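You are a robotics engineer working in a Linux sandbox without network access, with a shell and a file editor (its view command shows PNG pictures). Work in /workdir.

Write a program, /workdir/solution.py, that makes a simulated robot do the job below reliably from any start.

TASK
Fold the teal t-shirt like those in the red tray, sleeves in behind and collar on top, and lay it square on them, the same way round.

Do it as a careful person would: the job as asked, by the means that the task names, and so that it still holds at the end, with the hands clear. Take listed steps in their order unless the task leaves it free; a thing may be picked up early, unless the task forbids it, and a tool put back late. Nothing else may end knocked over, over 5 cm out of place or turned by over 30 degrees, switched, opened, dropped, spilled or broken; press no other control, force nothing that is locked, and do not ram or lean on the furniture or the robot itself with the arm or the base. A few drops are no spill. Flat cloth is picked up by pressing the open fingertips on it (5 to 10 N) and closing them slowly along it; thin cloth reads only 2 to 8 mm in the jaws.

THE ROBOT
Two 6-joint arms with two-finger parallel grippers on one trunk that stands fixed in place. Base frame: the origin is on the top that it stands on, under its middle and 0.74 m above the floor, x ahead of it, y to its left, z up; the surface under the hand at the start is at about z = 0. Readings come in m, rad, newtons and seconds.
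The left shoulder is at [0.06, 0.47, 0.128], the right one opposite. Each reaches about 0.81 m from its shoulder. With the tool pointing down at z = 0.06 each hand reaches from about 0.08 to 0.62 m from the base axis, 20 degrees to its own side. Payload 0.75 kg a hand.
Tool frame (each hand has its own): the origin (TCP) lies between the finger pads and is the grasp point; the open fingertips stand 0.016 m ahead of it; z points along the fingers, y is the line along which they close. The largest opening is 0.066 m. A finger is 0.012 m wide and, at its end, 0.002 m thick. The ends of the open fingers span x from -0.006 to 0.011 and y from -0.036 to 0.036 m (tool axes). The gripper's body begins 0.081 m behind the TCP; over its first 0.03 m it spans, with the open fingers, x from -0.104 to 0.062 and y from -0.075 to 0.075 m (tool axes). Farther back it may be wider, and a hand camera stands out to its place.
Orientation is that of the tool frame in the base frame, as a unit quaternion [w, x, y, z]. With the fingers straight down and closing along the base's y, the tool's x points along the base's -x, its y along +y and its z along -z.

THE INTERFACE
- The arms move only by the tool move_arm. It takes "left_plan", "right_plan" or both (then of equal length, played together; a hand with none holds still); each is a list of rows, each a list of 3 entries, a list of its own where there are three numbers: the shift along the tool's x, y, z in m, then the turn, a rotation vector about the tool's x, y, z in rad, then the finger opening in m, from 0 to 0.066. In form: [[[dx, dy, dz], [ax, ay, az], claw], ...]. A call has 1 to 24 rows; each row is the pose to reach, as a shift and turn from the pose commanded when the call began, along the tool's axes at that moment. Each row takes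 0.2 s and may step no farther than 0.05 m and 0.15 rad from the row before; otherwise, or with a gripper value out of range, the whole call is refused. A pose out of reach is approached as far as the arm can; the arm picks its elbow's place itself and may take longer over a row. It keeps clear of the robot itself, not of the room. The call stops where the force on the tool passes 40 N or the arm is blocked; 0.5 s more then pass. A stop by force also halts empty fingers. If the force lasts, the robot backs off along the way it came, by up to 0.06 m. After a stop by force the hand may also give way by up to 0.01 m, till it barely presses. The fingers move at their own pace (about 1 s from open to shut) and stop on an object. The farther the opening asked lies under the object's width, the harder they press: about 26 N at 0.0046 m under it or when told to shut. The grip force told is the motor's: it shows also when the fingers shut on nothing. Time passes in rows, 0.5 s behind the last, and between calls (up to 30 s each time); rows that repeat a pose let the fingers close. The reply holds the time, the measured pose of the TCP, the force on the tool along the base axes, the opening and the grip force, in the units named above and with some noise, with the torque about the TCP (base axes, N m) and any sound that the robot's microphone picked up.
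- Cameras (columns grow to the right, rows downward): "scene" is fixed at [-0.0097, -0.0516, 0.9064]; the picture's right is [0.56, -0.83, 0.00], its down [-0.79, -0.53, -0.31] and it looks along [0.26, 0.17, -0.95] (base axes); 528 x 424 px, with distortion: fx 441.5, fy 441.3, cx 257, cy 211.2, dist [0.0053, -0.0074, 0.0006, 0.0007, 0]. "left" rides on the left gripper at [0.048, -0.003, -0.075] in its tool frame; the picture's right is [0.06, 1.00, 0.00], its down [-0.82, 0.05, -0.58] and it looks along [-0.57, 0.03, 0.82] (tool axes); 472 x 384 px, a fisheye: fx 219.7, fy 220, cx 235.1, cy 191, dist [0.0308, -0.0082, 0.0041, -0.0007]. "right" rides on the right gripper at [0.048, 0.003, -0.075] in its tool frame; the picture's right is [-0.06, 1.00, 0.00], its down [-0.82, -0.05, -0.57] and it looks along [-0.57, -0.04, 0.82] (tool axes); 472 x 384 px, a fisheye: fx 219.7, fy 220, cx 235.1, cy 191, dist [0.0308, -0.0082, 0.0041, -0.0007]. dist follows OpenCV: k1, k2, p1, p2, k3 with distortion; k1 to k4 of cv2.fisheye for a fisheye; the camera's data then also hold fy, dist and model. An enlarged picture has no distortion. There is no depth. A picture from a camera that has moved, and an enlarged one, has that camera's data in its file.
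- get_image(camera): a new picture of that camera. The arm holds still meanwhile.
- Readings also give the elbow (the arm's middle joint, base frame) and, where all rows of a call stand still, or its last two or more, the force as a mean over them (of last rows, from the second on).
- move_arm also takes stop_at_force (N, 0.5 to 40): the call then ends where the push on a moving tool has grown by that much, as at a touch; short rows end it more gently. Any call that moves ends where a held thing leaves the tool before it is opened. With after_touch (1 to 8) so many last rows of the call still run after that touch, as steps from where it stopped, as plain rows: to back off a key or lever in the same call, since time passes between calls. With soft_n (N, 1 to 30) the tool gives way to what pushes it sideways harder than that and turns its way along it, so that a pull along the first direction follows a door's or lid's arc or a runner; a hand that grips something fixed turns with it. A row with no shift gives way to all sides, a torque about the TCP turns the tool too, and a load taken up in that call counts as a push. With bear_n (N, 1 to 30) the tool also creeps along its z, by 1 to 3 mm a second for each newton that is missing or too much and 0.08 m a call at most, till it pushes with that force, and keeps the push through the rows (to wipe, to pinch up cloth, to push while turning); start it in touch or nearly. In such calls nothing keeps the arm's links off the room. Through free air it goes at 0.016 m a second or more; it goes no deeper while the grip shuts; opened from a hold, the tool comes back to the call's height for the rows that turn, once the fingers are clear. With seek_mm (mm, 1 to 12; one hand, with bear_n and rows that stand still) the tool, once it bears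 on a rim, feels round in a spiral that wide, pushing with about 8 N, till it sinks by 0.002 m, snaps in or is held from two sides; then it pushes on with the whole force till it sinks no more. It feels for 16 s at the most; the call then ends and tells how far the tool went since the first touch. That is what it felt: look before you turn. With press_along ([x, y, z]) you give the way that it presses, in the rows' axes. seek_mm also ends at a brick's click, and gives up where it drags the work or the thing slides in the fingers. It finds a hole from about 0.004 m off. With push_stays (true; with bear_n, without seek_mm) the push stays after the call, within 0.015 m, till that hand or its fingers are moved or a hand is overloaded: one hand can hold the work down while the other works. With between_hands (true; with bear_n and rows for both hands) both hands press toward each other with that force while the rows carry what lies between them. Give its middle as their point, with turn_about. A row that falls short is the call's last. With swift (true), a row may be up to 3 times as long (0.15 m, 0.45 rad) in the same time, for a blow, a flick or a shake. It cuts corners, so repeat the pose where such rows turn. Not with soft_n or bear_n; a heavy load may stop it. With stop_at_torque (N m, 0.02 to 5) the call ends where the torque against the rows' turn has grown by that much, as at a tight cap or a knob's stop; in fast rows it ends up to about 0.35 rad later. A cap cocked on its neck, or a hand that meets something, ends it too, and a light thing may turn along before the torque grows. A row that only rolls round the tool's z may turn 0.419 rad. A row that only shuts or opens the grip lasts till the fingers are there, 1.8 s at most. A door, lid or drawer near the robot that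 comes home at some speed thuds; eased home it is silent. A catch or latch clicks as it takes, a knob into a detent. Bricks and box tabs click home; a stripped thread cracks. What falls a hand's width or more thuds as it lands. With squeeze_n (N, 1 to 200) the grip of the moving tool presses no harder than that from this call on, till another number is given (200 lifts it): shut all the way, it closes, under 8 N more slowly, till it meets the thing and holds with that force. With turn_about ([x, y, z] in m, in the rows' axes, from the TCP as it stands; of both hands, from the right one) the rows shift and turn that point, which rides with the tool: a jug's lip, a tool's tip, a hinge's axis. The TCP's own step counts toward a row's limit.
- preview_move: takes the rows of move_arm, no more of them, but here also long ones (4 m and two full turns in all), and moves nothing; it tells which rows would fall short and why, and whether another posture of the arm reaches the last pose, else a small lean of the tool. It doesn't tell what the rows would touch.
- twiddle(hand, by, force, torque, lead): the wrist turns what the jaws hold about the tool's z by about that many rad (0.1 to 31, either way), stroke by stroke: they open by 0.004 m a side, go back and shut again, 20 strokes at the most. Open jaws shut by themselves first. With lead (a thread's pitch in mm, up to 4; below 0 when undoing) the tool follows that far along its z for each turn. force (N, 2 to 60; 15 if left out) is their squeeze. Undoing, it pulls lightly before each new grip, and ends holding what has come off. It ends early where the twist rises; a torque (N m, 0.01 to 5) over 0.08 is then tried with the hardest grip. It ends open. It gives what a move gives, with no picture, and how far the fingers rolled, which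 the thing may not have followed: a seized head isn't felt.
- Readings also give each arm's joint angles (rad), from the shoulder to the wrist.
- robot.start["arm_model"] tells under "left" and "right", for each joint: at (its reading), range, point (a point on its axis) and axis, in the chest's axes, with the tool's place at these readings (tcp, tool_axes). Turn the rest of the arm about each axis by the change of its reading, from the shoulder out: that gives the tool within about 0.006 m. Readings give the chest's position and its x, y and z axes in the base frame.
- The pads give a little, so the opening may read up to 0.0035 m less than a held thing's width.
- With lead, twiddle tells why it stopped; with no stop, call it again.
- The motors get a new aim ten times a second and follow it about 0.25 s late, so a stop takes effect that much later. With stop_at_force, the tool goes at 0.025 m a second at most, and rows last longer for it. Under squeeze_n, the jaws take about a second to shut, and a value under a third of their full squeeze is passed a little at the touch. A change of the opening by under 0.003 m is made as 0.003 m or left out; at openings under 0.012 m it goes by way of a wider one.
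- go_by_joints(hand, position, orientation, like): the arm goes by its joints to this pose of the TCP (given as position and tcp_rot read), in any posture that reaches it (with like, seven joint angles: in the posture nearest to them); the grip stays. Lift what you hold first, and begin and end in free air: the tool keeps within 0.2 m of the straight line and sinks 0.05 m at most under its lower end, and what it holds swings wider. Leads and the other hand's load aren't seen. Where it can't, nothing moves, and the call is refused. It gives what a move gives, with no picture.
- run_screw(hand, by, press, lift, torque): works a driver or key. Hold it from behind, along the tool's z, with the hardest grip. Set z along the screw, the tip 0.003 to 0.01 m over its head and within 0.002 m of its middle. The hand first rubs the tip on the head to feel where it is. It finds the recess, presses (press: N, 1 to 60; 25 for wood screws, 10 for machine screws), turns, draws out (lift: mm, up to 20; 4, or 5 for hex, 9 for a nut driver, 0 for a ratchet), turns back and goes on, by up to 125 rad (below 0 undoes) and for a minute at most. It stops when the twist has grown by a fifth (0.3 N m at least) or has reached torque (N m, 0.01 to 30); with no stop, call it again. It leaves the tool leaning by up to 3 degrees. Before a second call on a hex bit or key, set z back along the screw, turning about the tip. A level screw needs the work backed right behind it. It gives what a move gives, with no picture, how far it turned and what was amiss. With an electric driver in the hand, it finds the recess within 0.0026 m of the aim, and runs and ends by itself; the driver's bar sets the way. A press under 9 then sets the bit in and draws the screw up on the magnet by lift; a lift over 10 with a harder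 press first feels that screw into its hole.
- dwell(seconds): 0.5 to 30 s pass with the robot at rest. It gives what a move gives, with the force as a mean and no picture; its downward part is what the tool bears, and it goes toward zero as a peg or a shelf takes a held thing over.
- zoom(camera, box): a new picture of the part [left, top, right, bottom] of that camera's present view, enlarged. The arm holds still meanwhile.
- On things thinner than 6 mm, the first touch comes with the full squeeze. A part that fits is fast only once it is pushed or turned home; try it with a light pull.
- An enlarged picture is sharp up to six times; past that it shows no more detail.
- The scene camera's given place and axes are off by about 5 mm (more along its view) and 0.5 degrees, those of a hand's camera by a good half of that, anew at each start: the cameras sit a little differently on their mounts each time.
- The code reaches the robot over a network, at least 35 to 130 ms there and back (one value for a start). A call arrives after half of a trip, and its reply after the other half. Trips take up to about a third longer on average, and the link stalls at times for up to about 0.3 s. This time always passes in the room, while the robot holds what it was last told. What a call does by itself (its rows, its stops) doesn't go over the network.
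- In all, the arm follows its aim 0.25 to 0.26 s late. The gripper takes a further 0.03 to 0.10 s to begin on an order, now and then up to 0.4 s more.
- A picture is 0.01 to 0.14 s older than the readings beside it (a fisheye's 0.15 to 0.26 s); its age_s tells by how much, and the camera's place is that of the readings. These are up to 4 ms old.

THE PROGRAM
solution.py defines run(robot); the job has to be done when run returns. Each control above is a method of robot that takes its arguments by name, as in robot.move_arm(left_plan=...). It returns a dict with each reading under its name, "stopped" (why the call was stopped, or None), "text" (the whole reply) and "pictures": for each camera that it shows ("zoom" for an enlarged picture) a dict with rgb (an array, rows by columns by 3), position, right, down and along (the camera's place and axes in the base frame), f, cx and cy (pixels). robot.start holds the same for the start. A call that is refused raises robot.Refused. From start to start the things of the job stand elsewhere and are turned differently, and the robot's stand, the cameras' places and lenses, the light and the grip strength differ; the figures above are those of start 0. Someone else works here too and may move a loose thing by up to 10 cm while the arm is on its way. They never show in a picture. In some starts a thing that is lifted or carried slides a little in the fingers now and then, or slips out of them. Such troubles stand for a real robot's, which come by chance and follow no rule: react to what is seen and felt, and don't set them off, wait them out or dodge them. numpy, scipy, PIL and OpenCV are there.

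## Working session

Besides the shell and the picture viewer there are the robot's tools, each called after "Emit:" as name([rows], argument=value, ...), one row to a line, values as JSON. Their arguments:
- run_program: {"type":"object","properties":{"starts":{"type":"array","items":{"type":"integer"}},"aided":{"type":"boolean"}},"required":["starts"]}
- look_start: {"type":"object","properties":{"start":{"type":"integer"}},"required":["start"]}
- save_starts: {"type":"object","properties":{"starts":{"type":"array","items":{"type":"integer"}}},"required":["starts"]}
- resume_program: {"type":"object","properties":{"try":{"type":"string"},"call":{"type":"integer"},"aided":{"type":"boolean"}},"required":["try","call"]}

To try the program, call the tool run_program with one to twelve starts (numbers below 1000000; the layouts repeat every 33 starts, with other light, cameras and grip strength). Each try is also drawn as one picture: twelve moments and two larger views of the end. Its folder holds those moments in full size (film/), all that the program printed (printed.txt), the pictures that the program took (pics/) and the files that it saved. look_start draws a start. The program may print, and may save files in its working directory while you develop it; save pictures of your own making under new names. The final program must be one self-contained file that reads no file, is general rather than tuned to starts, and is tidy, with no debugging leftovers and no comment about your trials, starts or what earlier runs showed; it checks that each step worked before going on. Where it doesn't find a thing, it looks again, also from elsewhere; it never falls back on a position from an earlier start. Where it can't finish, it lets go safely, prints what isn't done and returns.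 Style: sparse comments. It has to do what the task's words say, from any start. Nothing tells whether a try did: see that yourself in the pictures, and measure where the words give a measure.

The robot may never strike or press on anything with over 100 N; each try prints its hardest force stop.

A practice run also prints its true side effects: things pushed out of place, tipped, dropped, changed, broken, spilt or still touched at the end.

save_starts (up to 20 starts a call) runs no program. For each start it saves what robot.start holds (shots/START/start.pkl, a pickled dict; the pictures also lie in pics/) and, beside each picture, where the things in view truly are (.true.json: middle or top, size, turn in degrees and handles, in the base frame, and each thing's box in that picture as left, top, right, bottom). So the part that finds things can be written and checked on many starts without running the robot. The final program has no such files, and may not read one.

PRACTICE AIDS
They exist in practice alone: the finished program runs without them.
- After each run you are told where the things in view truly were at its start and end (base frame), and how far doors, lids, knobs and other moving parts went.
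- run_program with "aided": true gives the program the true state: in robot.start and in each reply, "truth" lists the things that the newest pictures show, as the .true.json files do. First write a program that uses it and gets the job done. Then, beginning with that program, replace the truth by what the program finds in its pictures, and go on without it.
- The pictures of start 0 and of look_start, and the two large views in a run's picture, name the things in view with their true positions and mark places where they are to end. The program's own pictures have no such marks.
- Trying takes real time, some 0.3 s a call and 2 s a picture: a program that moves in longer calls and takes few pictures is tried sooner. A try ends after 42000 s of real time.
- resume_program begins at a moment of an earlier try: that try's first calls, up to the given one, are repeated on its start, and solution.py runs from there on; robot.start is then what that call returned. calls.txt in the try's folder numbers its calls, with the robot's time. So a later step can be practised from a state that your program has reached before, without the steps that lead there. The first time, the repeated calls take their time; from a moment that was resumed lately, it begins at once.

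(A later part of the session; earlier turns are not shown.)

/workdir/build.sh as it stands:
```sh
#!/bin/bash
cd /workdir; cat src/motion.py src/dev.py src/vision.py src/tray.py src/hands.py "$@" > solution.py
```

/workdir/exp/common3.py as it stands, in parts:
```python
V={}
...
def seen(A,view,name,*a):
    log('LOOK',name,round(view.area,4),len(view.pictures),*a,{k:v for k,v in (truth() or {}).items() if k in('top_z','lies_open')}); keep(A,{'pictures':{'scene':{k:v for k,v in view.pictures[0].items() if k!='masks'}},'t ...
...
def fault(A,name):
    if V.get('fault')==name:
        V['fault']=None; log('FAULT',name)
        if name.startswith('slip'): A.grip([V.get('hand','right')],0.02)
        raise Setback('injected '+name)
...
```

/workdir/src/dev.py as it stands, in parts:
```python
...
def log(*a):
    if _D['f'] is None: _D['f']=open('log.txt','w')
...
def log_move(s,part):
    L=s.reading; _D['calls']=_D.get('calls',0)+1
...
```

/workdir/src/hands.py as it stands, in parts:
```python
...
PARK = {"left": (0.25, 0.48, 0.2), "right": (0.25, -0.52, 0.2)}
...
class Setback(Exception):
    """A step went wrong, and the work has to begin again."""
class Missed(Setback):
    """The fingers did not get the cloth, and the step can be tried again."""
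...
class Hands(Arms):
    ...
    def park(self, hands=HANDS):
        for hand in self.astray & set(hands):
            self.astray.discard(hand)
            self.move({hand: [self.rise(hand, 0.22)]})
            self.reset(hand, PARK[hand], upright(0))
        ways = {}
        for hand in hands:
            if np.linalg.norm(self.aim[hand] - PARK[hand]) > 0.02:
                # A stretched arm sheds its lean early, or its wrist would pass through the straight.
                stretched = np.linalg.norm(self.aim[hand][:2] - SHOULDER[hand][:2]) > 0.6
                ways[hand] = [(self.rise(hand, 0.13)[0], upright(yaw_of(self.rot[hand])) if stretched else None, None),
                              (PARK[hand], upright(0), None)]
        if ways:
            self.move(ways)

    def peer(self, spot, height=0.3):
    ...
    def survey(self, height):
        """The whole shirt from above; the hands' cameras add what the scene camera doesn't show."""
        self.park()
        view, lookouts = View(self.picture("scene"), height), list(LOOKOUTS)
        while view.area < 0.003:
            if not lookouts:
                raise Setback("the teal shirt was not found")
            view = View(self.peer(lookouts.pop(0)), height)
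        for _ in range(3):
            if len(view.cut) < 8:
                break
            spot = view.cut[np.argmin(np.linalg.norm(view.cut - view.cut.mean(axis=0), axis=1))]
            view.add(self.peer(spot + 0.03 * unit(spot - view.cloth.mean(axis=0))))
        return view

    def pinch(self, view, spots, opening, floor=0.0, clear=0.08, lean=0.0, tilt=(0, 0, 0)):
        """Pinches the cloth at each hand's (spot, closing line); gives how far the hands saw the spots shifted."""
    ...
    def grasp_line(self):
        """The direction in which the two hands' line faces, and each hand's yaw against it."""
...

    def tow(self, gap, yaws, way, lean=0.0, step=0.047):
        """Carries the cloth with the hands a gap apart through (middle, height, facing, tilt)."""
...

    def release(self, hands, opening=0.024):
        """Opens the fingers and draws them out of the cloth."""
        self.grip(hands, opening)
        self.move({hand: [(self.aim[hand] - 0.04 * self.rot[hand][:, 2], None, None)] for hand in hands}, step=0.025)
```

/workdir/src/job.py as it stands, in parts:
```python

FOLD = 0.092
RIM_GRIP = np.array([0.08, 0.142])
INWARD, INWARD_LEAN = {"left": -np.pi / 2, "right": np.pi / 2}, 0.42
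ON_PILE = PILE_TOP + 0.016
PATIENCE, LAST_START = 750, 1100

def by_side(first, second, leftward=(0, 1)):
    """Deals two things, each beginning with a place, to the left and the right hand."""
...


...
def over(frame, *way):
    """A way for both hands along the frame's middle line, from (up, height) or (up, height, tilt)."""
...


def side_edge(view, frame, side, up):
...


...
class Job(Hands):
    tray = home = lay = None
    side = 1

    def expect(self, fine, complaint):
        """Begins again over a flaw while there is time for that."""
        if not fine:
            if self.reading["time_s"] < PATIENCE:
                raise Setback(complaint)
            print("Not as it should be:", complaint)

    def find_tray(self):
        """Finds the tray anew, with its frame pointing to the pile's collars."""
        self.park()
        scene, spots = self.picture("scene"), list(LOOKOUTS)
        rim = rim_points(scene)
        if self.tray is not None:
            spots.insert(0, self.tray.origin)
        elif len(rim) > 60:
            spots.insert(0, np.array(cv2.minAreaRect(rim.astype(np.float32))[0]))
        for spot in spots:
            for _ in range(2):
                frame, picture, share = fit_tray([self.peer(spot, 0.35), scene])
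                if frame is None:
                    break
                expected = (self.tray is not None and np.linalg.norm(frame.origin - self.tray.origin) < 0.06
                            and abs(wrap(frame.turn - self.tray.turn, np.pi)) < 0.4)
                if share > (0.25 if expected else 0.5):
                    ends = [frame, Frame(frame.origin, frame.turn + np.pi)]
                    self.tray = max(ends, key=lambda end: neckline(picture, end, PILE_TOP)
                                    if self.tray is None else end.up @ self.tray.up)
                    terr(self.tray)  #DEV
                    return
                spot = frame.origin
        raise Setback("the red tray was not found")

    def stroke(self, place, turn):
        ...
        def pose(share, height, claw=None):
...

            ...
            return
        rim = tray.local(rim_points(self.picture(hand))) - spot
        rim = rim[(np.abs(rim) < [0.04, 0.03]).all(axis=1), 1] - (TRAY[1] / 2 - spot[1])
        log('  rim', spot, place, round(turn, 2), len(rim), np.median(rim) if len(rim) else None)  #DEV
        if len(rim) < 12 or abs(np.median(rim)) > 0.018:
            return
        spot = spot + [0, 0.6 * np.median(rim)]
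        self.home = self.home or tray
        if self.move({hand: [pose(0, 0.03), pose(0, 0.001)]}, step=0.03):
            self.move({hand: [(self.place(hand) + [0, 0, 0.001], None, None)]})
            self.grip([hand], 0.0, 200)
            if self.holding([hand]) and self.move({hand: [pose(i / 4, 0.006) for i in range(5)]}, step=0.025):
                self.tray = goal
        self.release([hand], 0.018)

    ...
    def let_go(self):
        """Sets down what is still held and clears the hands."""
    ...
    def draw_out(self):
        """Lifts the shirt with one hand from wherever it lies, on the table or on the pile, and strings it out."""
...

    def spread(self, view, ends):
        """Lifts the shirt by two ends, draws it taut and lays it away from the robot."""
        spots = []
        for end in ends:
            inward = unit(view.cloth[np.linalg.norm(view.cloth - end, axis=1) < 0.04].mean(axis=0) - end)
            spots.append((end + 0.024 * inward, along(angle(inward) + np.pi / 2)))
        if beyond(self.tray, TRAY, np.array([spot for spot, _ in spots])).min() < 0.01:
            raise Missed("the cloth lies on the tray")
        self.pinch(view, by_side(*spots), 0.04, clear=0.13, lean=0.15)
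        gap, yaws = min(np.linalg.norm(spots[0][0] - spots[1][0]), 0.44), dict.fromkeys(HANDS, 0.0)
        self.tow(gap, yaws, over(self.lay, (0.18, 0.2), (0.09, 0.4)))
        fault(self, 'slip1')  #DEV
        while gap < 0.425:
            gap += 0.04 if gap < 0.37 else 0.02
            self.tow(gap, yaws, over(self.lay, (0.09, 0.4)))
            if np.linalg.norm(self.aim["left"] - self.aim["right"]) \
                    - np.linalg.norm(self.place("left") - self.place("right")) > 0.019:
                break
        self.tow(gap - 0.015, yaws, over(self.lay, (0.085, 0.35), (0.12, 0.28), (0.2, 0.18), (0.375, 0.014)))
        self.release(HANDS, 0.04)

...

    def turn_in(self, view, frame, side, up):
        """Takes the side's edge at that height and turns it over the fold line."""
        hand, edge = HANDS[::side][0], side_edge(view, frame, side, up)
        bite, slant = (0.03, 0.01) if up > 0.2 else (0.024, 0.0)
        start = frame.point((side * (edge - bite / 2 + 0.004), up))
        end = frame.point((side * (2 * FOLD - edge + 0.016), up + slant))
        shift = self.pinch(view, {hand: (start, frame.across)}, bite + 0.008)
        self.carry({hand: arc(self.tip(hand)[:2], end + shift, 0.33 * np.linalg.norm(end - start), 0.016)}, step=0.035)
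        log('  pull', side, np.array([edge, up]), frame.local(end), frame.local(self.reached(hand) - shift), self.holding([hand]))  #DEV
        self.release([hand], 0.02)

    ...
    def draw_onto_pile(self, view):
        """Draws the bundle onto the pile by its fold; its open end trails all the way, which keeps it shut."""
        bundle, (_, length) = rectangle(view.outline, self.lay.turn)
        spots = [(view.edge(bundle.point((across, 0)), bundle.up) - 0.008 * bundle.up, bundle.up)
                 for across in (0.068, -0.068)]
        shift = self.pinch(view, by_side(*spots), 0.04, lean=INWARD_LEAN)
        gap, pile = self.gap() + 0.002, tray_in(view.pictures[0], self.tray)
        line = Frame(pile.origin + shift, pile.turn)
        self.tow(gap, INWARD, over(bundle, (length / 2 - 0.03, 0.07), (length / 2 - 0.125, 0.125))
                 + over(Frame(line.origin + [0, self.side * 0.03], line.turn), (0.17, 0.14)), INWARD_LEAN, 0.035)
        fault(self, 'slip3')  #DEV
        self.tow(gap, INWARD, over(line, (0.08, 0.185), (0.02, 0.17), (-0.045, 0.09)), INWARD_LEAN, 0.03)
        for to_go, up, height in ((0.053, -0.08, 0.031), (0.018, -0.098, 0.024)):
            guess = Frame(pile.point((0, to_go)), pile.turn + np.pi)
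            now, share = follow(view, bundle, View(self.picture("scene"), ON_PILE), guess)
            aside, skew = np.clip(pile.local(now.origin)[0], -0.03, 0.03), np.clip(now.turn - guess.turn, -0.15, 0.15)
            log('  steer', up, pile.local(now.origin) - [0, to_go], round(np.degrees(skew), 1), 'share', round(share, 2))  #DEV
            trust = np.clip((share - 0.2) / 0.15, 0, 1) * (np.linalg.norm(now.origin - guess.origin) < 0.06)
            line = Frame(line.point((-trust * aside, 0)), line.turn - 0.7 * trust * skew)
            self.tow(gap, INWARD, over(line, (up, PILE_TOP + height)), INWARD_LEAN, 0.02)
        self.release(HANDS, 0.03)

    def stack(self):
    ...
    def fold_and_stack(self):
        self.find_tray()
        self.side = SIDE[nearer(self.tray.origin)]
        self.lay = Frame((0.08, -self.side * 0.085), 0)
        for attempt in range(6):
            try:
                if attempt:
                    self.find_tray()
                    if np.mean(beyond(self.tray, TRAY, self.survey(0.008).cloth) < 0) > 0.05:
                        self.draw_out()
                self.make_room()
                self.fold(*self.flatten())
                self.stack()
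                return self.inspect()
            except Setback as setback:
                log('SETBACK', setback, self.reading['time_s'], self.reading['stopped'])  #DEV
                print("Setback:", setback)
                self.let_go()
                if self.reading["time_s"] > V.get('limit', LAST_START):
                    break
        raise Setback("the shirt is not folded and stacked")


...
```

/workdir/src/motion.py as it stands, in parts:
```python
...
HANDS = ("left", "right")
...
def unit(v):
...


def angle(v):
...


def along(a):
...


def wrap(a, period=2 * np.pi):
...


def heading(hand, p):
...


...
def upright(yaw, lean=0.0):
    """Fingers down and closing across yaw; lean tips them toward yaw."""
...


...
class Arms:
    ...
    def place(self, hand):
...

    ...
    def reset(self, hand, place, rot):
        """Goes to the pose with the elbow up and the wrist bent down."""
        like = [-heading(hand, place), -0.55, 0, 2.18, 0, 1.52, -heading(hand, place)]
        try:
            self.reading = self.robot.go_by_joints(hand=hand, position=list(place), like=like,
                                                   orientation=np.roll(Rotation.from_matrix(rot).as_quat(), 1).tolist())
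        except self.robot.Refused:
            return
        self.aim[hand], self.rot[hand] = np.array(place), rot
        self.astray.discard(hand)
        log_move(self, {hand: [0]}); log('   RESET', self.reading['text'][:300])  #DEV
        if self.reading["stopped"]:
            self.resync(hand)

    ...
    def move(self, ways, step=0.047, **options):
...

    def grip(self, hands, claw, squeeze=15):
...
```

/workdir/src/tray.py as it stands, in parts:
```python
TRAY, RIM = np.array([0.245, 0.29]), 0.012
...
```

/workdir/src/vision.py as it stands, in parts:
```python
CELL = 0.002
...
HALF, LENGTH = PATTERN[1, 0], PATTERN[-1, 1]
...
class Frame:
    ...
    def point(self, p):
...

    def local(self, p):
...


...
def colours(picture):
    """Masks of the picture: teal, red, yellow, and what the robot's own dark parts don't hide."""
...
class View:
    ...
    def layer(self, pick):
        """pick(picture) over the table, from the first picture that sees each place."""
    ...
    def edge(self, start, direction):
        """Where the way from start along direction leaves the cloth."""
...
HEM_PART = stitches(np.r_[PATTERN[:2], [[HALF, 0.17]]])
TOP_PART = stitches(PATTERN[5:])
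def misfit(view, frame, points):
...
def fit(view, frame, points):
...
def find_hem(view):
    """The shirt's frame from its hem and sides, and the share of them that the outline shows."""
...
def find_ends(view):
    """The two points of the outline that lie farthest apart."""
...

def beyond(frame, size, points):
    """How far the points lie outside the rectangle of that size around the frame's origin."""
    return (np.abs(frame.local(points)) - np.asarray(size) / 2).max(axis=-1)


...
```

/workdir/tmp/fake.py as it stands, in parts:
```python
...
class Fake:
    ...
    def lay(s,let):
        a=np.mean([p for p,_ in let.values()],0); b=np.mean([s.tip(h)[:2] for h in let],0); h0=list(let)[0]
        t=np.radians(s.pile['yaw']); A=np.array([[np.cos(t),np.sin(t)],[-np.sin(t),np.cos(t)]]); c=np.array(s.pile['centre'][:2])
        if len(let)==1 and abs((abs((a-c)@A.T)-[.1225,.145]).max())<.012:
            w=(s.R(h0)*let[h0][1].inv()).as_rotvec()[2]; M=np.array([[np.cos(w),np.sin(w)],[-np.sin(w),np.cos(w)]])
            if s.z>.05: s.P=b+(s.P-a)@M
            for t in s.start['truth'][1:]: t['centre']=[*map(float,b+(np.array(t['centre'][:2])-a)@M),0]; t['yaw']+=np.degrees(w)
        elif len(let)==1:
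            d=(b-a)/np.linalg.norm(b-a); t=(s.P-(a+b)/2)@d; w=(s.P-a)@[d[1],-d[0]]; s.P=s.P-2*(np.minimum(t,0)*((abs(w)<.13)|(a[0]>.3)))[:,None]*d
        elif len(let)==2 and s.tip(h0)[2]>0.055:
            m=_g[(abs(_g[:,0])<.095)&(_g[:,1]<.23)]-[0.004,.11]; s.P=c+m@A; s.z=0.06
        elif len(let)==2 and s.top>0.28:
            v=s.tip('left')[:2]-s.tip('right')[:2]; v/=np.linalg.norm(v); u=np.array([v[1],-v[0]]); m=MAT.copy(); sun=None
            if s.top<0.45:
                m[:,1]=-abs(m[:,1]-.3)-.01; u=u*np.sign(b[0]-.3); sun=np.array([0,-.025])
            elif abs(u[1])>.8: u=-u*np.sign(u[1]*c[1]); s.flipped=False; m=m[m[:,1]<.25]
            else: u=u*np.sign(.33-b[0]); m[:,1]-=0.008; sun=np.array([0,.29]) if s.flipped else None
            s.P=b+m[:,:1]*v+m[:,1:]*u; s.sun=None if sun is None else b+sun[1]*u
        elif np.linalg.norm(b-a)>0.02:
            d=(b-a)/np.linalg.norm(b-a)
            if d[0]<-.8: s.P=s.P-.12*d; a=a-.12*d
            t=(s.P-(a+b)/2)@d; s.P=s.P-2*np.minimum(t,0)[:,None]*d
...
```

```bash
cd /workdir
python3 - <<'E'
import re
def sub(f,a,b):
    s=open(f).read(); assert s.count(a)==1,(f,a,s.count(a)); open(f,'w').write(s.replace(a,b))
H='src/hands.py'; J='src/job.py'
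sub(H,'''        if ways:
            self.move(ways)
''','''        if ways and self.move(ways):
            # Rows add up from the last command, so one that fell short would leave a lasting error.
            for hand in ways:
                self.reset(hand, PARK[hand], upright(0))
''')
sub(H,'''    def release(self, hands, opening=0.024):
        """Opens the fingers and draws them out of the cloth."""
        self.grip(hands, opening)
        self.move({hand: [(self.aim[hand] - 0.04 * self.rot[hand][:, 2], None, None)] for hand in hands}, step=0.025)
''','''    def release(self, hands, opening=0.024, back=0.04, lift=0.0):
        """Opens the fingers and draws them out of the cloth."""
        self.grip(hands, opening)
        self.move({hand: [(self.aim[hand] + [0, 0, lift] - back * self.rot[hand][:, 2], None, None)]
                   for hand in hands}, step=0.025)
''')
sub('src/motion.py',"log_move(self, {hand: [0]}); log('   RESET', self.reading['text'][:300])  #DEV","log_move(self, {hand: []})  #DEV")
sub(J,"FOLD = 0.092","FOLD = 0.088")
sub(J,"PATIENCE, LAST_START = 750, 1100","PATIENCE, LAST_START = 650, 950")
sub(J,'''                expected = (self.tray is not None and np.linalg.norm(frame.origin - self.tray.origin) < 0.06
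                            and abs(wrap(frame.turn - self.tray.turn, np.pi)) < 0.4)
                if share > (0.25 if expected else 0.5):
''','''                if share > (0.22 if self.tray and np.linalg.norm(frame.origin - spot) < 0.06 else 0.5):
''')
sub(J,"pose(0, 0.03), pose(0, 0.001)]","pose(0, 0.03), pose(0, 0.0)]")
sub(J,'''INWARD_LEAN, 0.02)
        self.release(HANDS, 0.03)
''','''INWARD_LEAN, 0.02)
        self.release(HANDS, 0.03, back=0.005, lift=0.07)
''')
s=open(J).read()
a=s.index('    def spread(self, view, ends):'); b=s.index('    def turn_in(')
s=s[:a]+'''    def take_ends(self, view, ends, leftward=(0, 1)):
        """Pinches two ends of the shirt; after a miss, the hands come straight from their shoulders."""
        spots = {}
        for hand, (end,) in by_side(*zip(ends), leftward).items():
            inward = unit(view.cloth[np.linalg.norm(view.cloth - end, axis=1) < 0.04].mean(axis=0) - end)
            yaw = heading(hand, end) if self.misses else angle(inward)
            spots[hand] = end + 0.024 * inward, along(yaw + np.pi / 2)
        if beyond(self.tray, TRAY, np.array([spot for spot, _ in spots.values()])).min() < 0.01:
            raise Missed("the cloth lies on the tray")
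        self.pinch(view, spots, 0.04, clear=0.13, lean=0.3 if self.misses else 0.15)

    def spread(self, view, ends, leftward=(0, 1)):
        """Lifts the shirt by two ends, draws it taut and lays it away from the robot."""
        self.take_ends(view, ends, leftward)
        gap, facing = min(self.gap(), 0.44), self.grasp_line()[0]
        swing = [(self.lay.point((0, 0.22)), 0.16, facing / 2, 0)] if abs(facing) > 1 else []
        self.tow(gap, AHEAD, swing + over(self.lay, (0.18, 0.2), (0.09, 0.4)))
        fault(self, 'slip1')  #DEV
        while gap < 0.425:
            gap += 0.04 if gap < 0.37 else 0.02
            self.tow(gap, AHEAD, over(self.lay, (0.09, 0.4)))
            if np.linalg.norm(self.aim["left"] - self.aim["right"]) \\
                    - np.linalg.norm(self.place("left") - self.place("right")) > 0.019:
                break
        self.tow(gap - 0.015, AHEAD, over(self.lay, (0.085, 0.35), (0.12, 0.28), (0.2, 0.18), (0.375, 0.014)))
        self.release(HANDS, 0.04)

    def turn_sideways(self, view, frame):
        """Lays the shirt crosswise by its sleeves, so that each hand can take the other's; gives their places."""
        self.take_ends(view, find_sleeves(view, frame))
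        way = [(np.array([0.32, -self.side * y]), height, self.side * turn * np.pi / 2, 0) for y, height, turn in (
            (0.085, 0.2, 0), (0.13, 0.38, 0.5), (0.2, 0.38, 1), (0.18, 0.27, 1), (0.11, 0.15, 1), (-0.02, 0.014, 1))]
        self.tow(0.31, AHEAD, way)
        self.release(HANDS, 0.04)
        return [way[-1][0] + [x, self.side * 0.03] for x in (-0.2, 0.2)]

    def lay_by_hem(self, view, frame):
        """Hangs the shirt by the corners of its hem and lays it down toward the robot."""
        outline, spots = frame.local(view.outline), []
        for side in (1, -1):
            corner = outline[np.argmax(outline @ [side, -1])]
            up = frame.local(view.edge(frame.point((corner[0] - side * 0.02, 0.05)), -frame.up))[1] + 0.008
            spots.append((frame.point((side * (side_edge(view, frame, side, up + 0.02) - 0.01), up)), frame.across))
        self.pinch(view, by_side(*spots), 0.032, lean=-0.3 if frame.origin[0] < 0.12 else 0)
        facing, yaws = self.grasp_line()
        way = [(frame.point((0, 0.14)), 0.2, facing, 0)] + over(
            self.lay, (0.32, 0.475), (0.45, 0.445), (0.41, 0.345), (0.25, 0.155), (0.09, 0.035, 0.15), (0.008, 0.008, 0.3))
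        if V.get('fault') == 'slip2': self.tow(2 * HALF - 0.034, yaws, way[:2]); fault(self, 'slip2')  #DEV
        self.tow(2 * HALF - 0.034, yaws, way)
        self.release(HANDS)

    def flatten(self):
        """Brings the shirt flat and face down with its hem toward the robot; gives the view and its frame."""
        done, self.misses = ["heaped"], 0
        while self.in_time():
            view = self.survey(0.008 if done[-1] == "heaped" else 0.004)
            frame, share = find_hem(view)
            seen(self, view, 's', 'hem', share, done[-4:])  #DEV
            whole = fit(view, frame, np.r_[HEM_PART, TOP_PART]) if share > 0.78 else None
            flat = whole and np.percentile(misfit(view, whole, TOP_PART), 70) < 0.012 and whole.up @ self.lay.up > 0.95
            motif = view.layer(lambda picture: colours(picture)["yellow"])[view.depth > 0.03].sum() * CELL ** 2
            if whole: log('flat', np.percentile(misfit(view, whole, TOP_PART), 70), 'sun', motif, whole.origin, whole.turn)  #DEV
            try:
                if self.misses == 3:
                    self.draw_out()
                    done.append("heaped")
                elif done[-1] == "sideways":
                    self.spread(view, [nearest(view.outline, sleeve) for sleeve in sleeves], (self.side, 0))
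                    done.append("spread")
                elif flat and motif > 0.0004:
                    sleeves = self.turn_sideways(view, whole)
                    done.append("sideways")
                elif flat and np.linalg.norm(whole.origin - self.lay.origin) < 0.04 and abs(wrap(whole.turn)) < 0.12:
                    return view, whole
                elif whole and done[-2:] != ["laid"] * 2:
                    self.lay_by_hem(view, frame)
                    done.append("laid")
                else:
                    self.spread(view, find_sleeves(view, self.lay) if done[-1] == "laid"
                                else find_corners(view, self.lay) if done[-1] == "spread" else find_ends(view))
                    done.append("spread")
                self.misses = 0
            except Missed as e:
                log('MISSED', e)  #DEV
                self.misses = (self.misses + 1) % 4
                self.let_go()
        raise Setback("the shirt could not be laid flat")

'''+s[b:]
open(J,'w').write(s)
sub(J,'''INWARD, INWARD_LEAN =''','''AHEAD = {"left": 0.0, "right": 0.0}
INWARD, INWARD_LEAN =''')
sub(J,'''    side = 1

''','''    side, misses = 1, 0

    def in_time(self):
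        return self.reading["time_s"] < V.get('limit', LAST_START)

''')
sub(J,'''                if self.reading["time_s"] > V.get('limit', LAST_START):
''','''                if not self.in_time():
''')
sub('src/vision.py','''def beyond(frame''','''def find_sleeves(view, frame):
    return [view.outline[np.argmax(frame.local(view.outline) @ [side, 0.3])] for side in (1, -1)]


def find_corners(view, frame):
    """The corner that hung lowest before the cloth was laid along the frame, and the point farthest from it."""
    low = view.outline[np.argmin(view.outline @ frame.up)]
    return low, view.outline[np.argmax(np.linalg.norm(view.outline - low, axis=1))]


def nearest(points, p):
    return points[np.argmin(np.linalg.norm(points - p, axis=1))]


def beyond(frame''')
sub(H,"spot = view.cut[np.argmin(np.linalg.norm(view.cut - view.cut.mean(axis=0), axis=1))]","spot = nearest(view.cut, view.cut.mean(axis=0))")
E
sed -n 70,140p tmp/fake.py
```

```text
        hit=lambda z:(c['position']+D*((z-c['position'][2])/np.minimum(D[...,2],-1e-3))[...,None])[...,:2]
        t=np.radians(s.pile['yaw']); A=np.array([[np.cos(t),np.sin(t)],[-np.sin(t),np.cos(t)]])
        for z,w,l,col in((.012,.245,.29,(160,80,75)),(.044,.189,.229,(220,190,70))):
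            im[(abs((hit(z)-s.pile['centre'][:2])@A.T)<[w/2,l/2]).all(-1)]=col
        q=(hit(.044)-s.pile['centre'][:2])@A.T; im[(abs(np.hypot(q[...,0],q[...,1]-.102)-.057)<.003)&(q[...,1]<.1)]=(180,150,50)
        P=s.P+([.12,0] if len(s.held)==2 and s.tip('left')[0]>.45 and s.tip('left')[2]>.15 else 0); M=np.zeros((600,800),np.uint8); I=np.clip(np.round((P+[.2,.8])/.002).astype(int),0,[599,799]); M[I[:,0],I[:,1]]=1; M=cv2.morphologyEx(M,cv2.MORPH_CLOSE,np.ones((3,3)))
        I=np.clip(np.round((hit(s.z)+[.2,.8])/.002),0,[599,799]).astype(int); im[M[I[...,0],I[...,1]]>0]=(80,160,160)
        if s.sun is not None: im[np.linalg.norm(hit(s.z)-s.sun,axis=-1)<0.015]=(230,220,120)
        return dict(c,rgb=im)
    def get_image(s,camera):
        c=dict(s.start['pictures'][camera]); c.pop('masks',None)
        if camera!='scene':
            R=s.R(camera); c['position']=s.r[camera+'_position']+R.apply(s.cam[camera][0]); c['right'],c['down'],c['along']=R.apply(s.cam[camera][1])
        return {'stopped':None,'text':'','pictures':{camera:s.render(c)},'truth':s.start['truth']}
    def zoom(s,camera,box): r=s.get_image(camera); r['pictures']['zoom']=r['pictures'].pop(camera); return r
    def go_by_joints(s,hand,position,orientation,like): s.r=dict(s.r,**{hand+'_position':position,hand+'_tcp_rot':orientation}); return s.r
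    def dwell(s,seconds): return s.r
if __name__=='__main__':
    sys.path.insert(0,'/workdir'); import solution,shutil
    for n in sys.argv[1:]:
        shutil.rmtree(f'/tmp/fk/{n}',ignore_errors=True); os.makedirs(f'/tmp/fk/{n}'); os.chdir(f'/tmp/fk/{n}')
        if hasattr(solution,'_D'): solution._D.update(f=None,n=0,calls=0)
        f=Fake(int(n)); solution.run(f); print(n,'ok',round(f.r['time_s']),'short:',f.short[:2],len(f.short),'roll',f.roll,'bend',f.bend)
```

```bash
cd /workdir; python3 - <<'E'
s=open('tmp/fake.py').read()
s=s.replace("m[:,1]=-abs(m[:,1]-.3)-.01; u=u*np.sign(b[0]-.3); sun=np.array([0,-.025])","m[:,1]=-abs(m[:,1]-.3)+.01; m[:,0]*=(.8 if abs(u[1])>.8 else 1); sun=None; s.flipped=s.flipped and abs(u[1])<.8")
open('tmp/fake.py','w').write(s)
E
cat > exp/e15.py <<'E'
TABLE={0:dict(limit=330),7:dict(limit=330),15:dict(limit=330),8:dict(fault='pile',limit=400),2:dict(fault='strip',limit=330),12:dict(fault='slip3',limit=380)}
E
./build.sh src/job.py exp/common3.py exp/e15.py; time python3 tmp/fake.py 0 7 15 3 2>&1 | tail; grep -E '^LOOK|^flat|MISSED|SETB|FAULT|GAVE|aim' /tmp/fk/0/log.txt | cut -c1-150 | head -40
```

```text
0 ok 410 short: [] 0 roll (np.float64(2.7), 'right', [0.17, 0.18, 0.38], 141) bend (np.float64(0.32), 'left', [0.17, 0.17, 0.04], 279)
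7 ok 423 short: [] 0 roll (np.float64(2.68), 'right', [0.17, 0.18, 0.38], 147) bend (np.float64(0.32), 'left', [0.17, 0.17, 0.04], 287)
15 ok 416 short: [] 0 roll (np.float64(2.7), 'right', [0.17, 0.18, 0.38], 145) bend (np.float64(0.32), 'left', [0.17, 0.17, 0.04], 283)
3 ok 225 short: [] 0 roll (np.float64(1.77), 'right', [0.41, -0.16, 0.03], 27) bend (np.float64(0.33), 'right', [0.17, -0.17, 0.04], 149)
LOOK s 0.0274 1 hem 0.0 ['heaped'] {'top_z': 0.111, 'lies_open': 0.21}
  aim [0.151 0.109] [0.    0.002] 0.98 0.88
  aim [ 0.253 -0.06 ] [0. 0.] 0.98 0.88
LOOK s 0.1049 1 hem 0.9973209 ['heaped', 'spread'] {'top_z': 0.111, 'lies_open': 0.21}
flat 0.1251429 sun 0.0 [0.171 0.085] -0.0019215595867265395
  aim [0.178 0.235] [-0.002  0.002] 0.99 0.76
  aim [ 0.177 -0.064] [-0.002  0.   ] 0.98 0.77
LOOK s 0.1459 1 hem 0.9972579 ['heaped', 'spread', 'laid'] {'top_z': 0.111, 'lies_open': 0.21}
flat 0.00083633285 sun 0.0006941797 [0.085 0.085] -0.0019980982935746423
  aim [0.413 0.304] [-0.002  0.004] 0.98 0.83
  aim [ 0.413 -0.137] [-0.002  0.002] 0.98 0.85
LOOK s 0.084 1 hem 0.7195313 ['heaped', 'spread', 'laid', 'sideways'] {'top_z': 0.111, 'lies_open': 0.21}
  aim [ 0.155 -0.013] [-0.002  0.   ] 0.98 0.85
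  aim [ 0.489 -0.013] [0.    0.002] 0.98 0.93
LOOK s 0.1049 1 hem 0.9968135 ['spread', 'laid', 'sideways', 'spread'] {'top_z': 0.111, 'lies_open': 0.21}
flat 0.12512499 sun 0.0 [0.169 0.085] -0.0011878046252030566
  aim [0.176 0.236] [-0.002  0.002] 0.97 0.76
  aim [ 0.177 -0.063] [-0.002  0.   ] 0.99 0.77
LOOK s 0.1454 1 hem 0.99651235 ['laid', 'sideways', 'spread', 'laid'] {'top_z': 0.111, 'lies_open': 0.21}
flat 0.0008808357 sun 0.0 [0.085 0.084] -0.001775056608100622
  aim [0.145 0.235] [-0.002  0.002] 0.98 0.76
  aim [ 0.145 -0.066] [-0.002  0.   ] 0.98 0.78
LOOK f 0.121 1 {'top_z': 0.111, 'lies_open': 0.21}
  aim [0.383 0.3  ] [0.002 0.004] 0.97 0.8
  aim [ 0.382 -0.133] [0.    0.002] 0.99 0.82
LOOK f 0.0746 1 {'top_z': 0.111, 'lies_open': 0.21}
  aim [0.489 0.158] [0.002 0.002] 0.98 0.92
  aim [0.49  0.008] [0. 0.] 0.98 0.93
LOOK folded 0.0431 1 bundle [0.273 0.084] -0.3 [0.182 0.234] 0.01 -0.011 0.0035 {'top_z': 0.111, 'lies_open': 0.21}
LOOK bundle 0.0431 1 {'top_z': 0.111, 'lies_open': 0.21}
  aim [0.383 0.151] [0.002 0.006] 0.99 0.95
  aim [0.383 0.015] [ 0.002 -0.002] 0.99 0.93
LOOK pile 0.0424 1 INSPECT [0.002 0.004] -0.0 [0.184 0.226] off 0.004 out 0.003 {'top_z': 0.111, 'lies_open': 0.21}
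real	0m40.442s
user	0m39.557s
sys	0m5.492s
```

```bash
cd /workdir; sed -i 's/np.array(\[0.32, -self.side \* y\])/np.array([0.33, -self.side * y])/' src/job.py; ./build.sh src/job.py exp/common3.py exp/e15.py; python3 tmp/fake.py 7 8 2>&1 | tail -3; rm -rf old/src021; cp -r src old/src021
```

```text
Setback: the shirt could not be laid flat
Not done: the shirt is not folded and stacked
8 ok 427 short: [] 0 roll (np.float64(1.4), 'left', [0.15, -0.03, 0.06], 70) bend (np.float64(0.32), 'right', [0.18, -0.16, 0.04], 138)
```

Emit:
run_program(starts=[330,337,345,338,332,342], aided=true)

```text
start 330: the program ran to its end; ended at 409 s after 301 calls; force stops 0; side effects: none; picture: runs/021_start330/film.png
truly, at the start (base frame, m): teal t-shirt middle [0.205, 0.037, 0.032], its own corners (two of the hem, then the upper outer ends) [[0.126, 0.032, 0.001], [0.198, 0.041, 0.001], [0.255, -0.061, 0.001], [0.149, 0.114, 0.001]], the middle of its top edge [0.289, 0.015, 0.005], 21% lying open; folded yellow t-shirt middle [0.162, -0.238, 0.035], turned -97.0 degrees; folded white t-shirt middle [0.161, -0.24, 0.014], turned -99.0 degrees; red linen tray middle [0.16, -0.234, 0.007], turned -98.0 degrees
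truly, at the end (base frame, m): teal t-shirt middle [0.154, -0.219, 0.058], its own corners (two of the hem, then the upper outer ends) [[0.246, -0.201, 0.055], [0.232, -0.266, 0.058], [0.135, -0.273, 0.055], [0.142, -0.165, 0.056]], the middle of its top edge [0.263, -0.236, 0.039], 28% lying open; folded yellow t-shirt middle [0.14, -0.222, 0.035], turned -98.0 degrees; red linen tray middle [0.156, -0.225, 0.007], turned -98.0 degrees; folded white t-shirt middle [0.142, -0.225, 0.014], turned -101.0 degrees

start 337: the program ran to its end; ended at 463 s after 331 calls; force stops 2, the hardest at 47 N; side effects: tee pile was pushed out of place; picture: runs/021_start337/film.png
truly, at the start (base frame, m): teal t-shirt middle [0.22, 0.065, 0.032], its own corners (two of the hem, then the upper outer ends) [[0.146, 0.093, 0.001], [0.216, 0.071, 0.001], [0.226, -0.045, 0.001], [0.201, 0.158, 0.001]], the middle of its top edge [0.288, 0.011, 0.005], 21% lying open; folded yellow t-shirt middle [0.189, -0.217, 0.035], turned -77.0 degrees; folded white t-shirt middle [0.188, -0.208, 0.014], turned -79.0 degrees; red linen tray middle [0.186, -0.215, 0.007], turned -78.0 degrees
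truly, at the end (base frame, m): teal t-shirt middle [0.069, -0.237, 0.059], its own corners (two of the hem, then the upper outer ends) [[0.126, -0.183, 0.055], [0.148, -0.229, 0.054], [0.102, -0.25, 0.06], [0.033, -0.183, 0.063]], the middle of its top edge [0.178, -0.198, 0.047], 29% lying open; folded yellow t-shirt middle [0.091, -0.242, 0.035], turned -71.0 degrees; folded white t-shirt middle [0.177, -0.204, 0.014], turned -77.0 degrees; red linen tray middle [0.197, -0.207, 0.007], turned -76.0 degrees

start 345: the program ran to its end; ended at 415 s after 290 calls; force stops 0; side effects: none; picture: runs/021_start345/film.png
truly, at the start (base frame, m): teal t-shirt middle [0.225, 0.056, 0.032], its own corners (two of the hem, then the upper outer ends) [[0.146, 0.062, 0.001], [0.219, 0.06, 0.001], [0.261, -0.049, 0.001], [0.182, 0.14, 0.001]], the middle of its top edge [0.305, 0.022, 0.005], 21% lying open; folded yellow t-shirt middle [0.185, -0.22, 0.035], turned -78.0 degrees; folded white t-shirt middle [0.184, -0.21, 0.014], turned -80.0 degrees; red linen tray middle [0.182, -0.217, 0.007], turned -79.0 degrees
truly, at the end (base frame, m): teal t-shirt middle [0.198, -0.184, 0.058], its own corners (two of the hem, then the upper outer ends) [[0.256, -0.138, 0.053], [0.264, -0.182, 0.056], [0.215, -0.223, 0.062], [0.188, -0.13, 0.055]], the middle of its top edge [0.314, -0.176, 0.031], 29% lying open; folded yellow t-shirt middle [0.195, -0.196, 0.035], turned -86.0 degrees; red linen tray middle [0.194, -0.198, 0.007], turned -85.0 degrees; folded white t-shirt middle [0.172, -0.189, 0.014], turned -89.0 degrees

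start 338: the program ran to its end; ended at 431 s after 293 calls; force stops 0; side effects: none; picture: runs/021_start338/film.png
truly, at the start (base frame, m): teal t-shirt middle [0.415, 0.014, 0.032], its own corners (two of the hem, then the upper outer ends) [[0.486, 0.05, 0.001], [0.423, 0.014, 0.001], [0.331, 0.085, 0.001], [0.496, -0.035, 0.001]], the middle of its top edge [0.329, 0.002, 0.005], 20% lying open; folded yellow t-shirt middle [0.41, 0.31, 0.035], turned 93.0 degrees; folded white t-shirt middle [0.41, 0.305, 0.014], turned 91.0 degrees; red linen tray middle [0.413, 0.307, 0.007], turned 92.0 degrees
truly, at the end (base frame, m): teal t-shirt middle [0.299, -0.094, 0.005], its own corners (two of the hem, then the upper outer ends) [[0.081, 0.057, 0.002], [0.099, -0.231, 0.001], [0.421, -0.24, 0.015], [0.379, 0.067, 0.001]], the middle of its top edge [0.496, -0.105, 0.002], 87% lying open; folded yellow t-shirt middle [0.413, 0.3, 0.035], turned 92.0 degrees; red linen tray middle [0.406, 0.298, 0.007], turned 89.0 degrees; folded white t-shirt middle [0.414, 0.296, 0.014], turned 89.0 degrees
Setback: injected pile
Setback: the shirt could not be laid flat
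Not done: the shirt is not folded and stacked

start 332: the program ran to its end; ended at 377 s after 261 calls; force stops 0; side effects: none; picture: runs/021_start332/film.png
truly, at the start (base frame, m): teal t-shirt middle [0.281, -0.073, 0.032], its own corners (two of the hem, then the upper outer ends) [[0.36, -0.076, 0.001], [0.287, -0.077, 0.001], [0.242, 0.03, 0.001], [0.328, -0.155, 0.001]], the middle of its top edge [0.2, -0.042, 0.005], 21% lying open; folded yellow t-shirt middle [0.313, 0.336, 0.035], turned 81.0 degrees; folded white t-shirt middle [0.315, 0.338, 0.014], turned 78.0 degrees; red linen tray middle [0.316, 0.333, 0.007], turned 80.0 degrees
truly, at the end (base frame, m): teal t-shirt middle [0.337, 0.308, 0.059], its own corners (two of the hem, then the upper outer ends) [[0.242, 0.335, 0.061], [0.27, 0.396, 0.055], [0.356, 0.33, 0.05], [0.359, 0.252, 0.061]], the middle of its top edge [0.231, 0.337, 0.059], 29% lying open; folded yellow t-shirt middle [0.34, 0.313, 0.035], turned 71.0 degrees; folded white t-shirt middle [0.342, 0.307, 0.014], turned 69.0 degrees; red linen tray middle [0.337, 0.31, 0.007], turned 71.0 degrees
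Setback: injected strip

start 342: the program ran to its end; ended at 451 s after 325 calls; force stops 0; side effects: none; picture: runs/021_start342/film.png
truly, at the start (base frame, m): teal t-shirt middle [0.357, -0.087, 0.032], its own corners (two of the hem, then the upper outer ends) [[0.429, -0.053, 0.001], [0.364, -0.088, 0.001], [0.274, -0.013, 0.001], [0.436, -0.138, 0.001]], the middle of its top edge [0.27, -0.097, 0.005], 20% lying open; folded yellow t-shirt middle [0.408, 0.234, 0.035], turned 95.0 degrees; folded white t-shirt middle [0.408, 0.228, 0.014], turned 92.0 degrees; red linen tray middle [0.411, 0.231, 0.007], turned 94.0 degrees
truly, at the end (base frame, m): teal t-shirt middle [0.417, 0.221, 0.058], its own corners (two of the hem, then the upper outer ends) [[0.341, 0.18, 0.053], [0.343, 0.253, 0.054], [0.41, 0.319, 0.054], [0.416, 0.163, 0.061]], the middle of its top edge [0.299, 0.216, 0.048], 30% lying open; folded yellow t-shirt middle [0.406, 0.222, 0.035], turned 92.0 degrees; folded white t-shirt middle [0.407, 0.218, 0.014], turned 90.0 degrees; red linen tray middle [0.409, 0.218, 0.007], turned 91.0 degrees
Setback: injected slip3
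```

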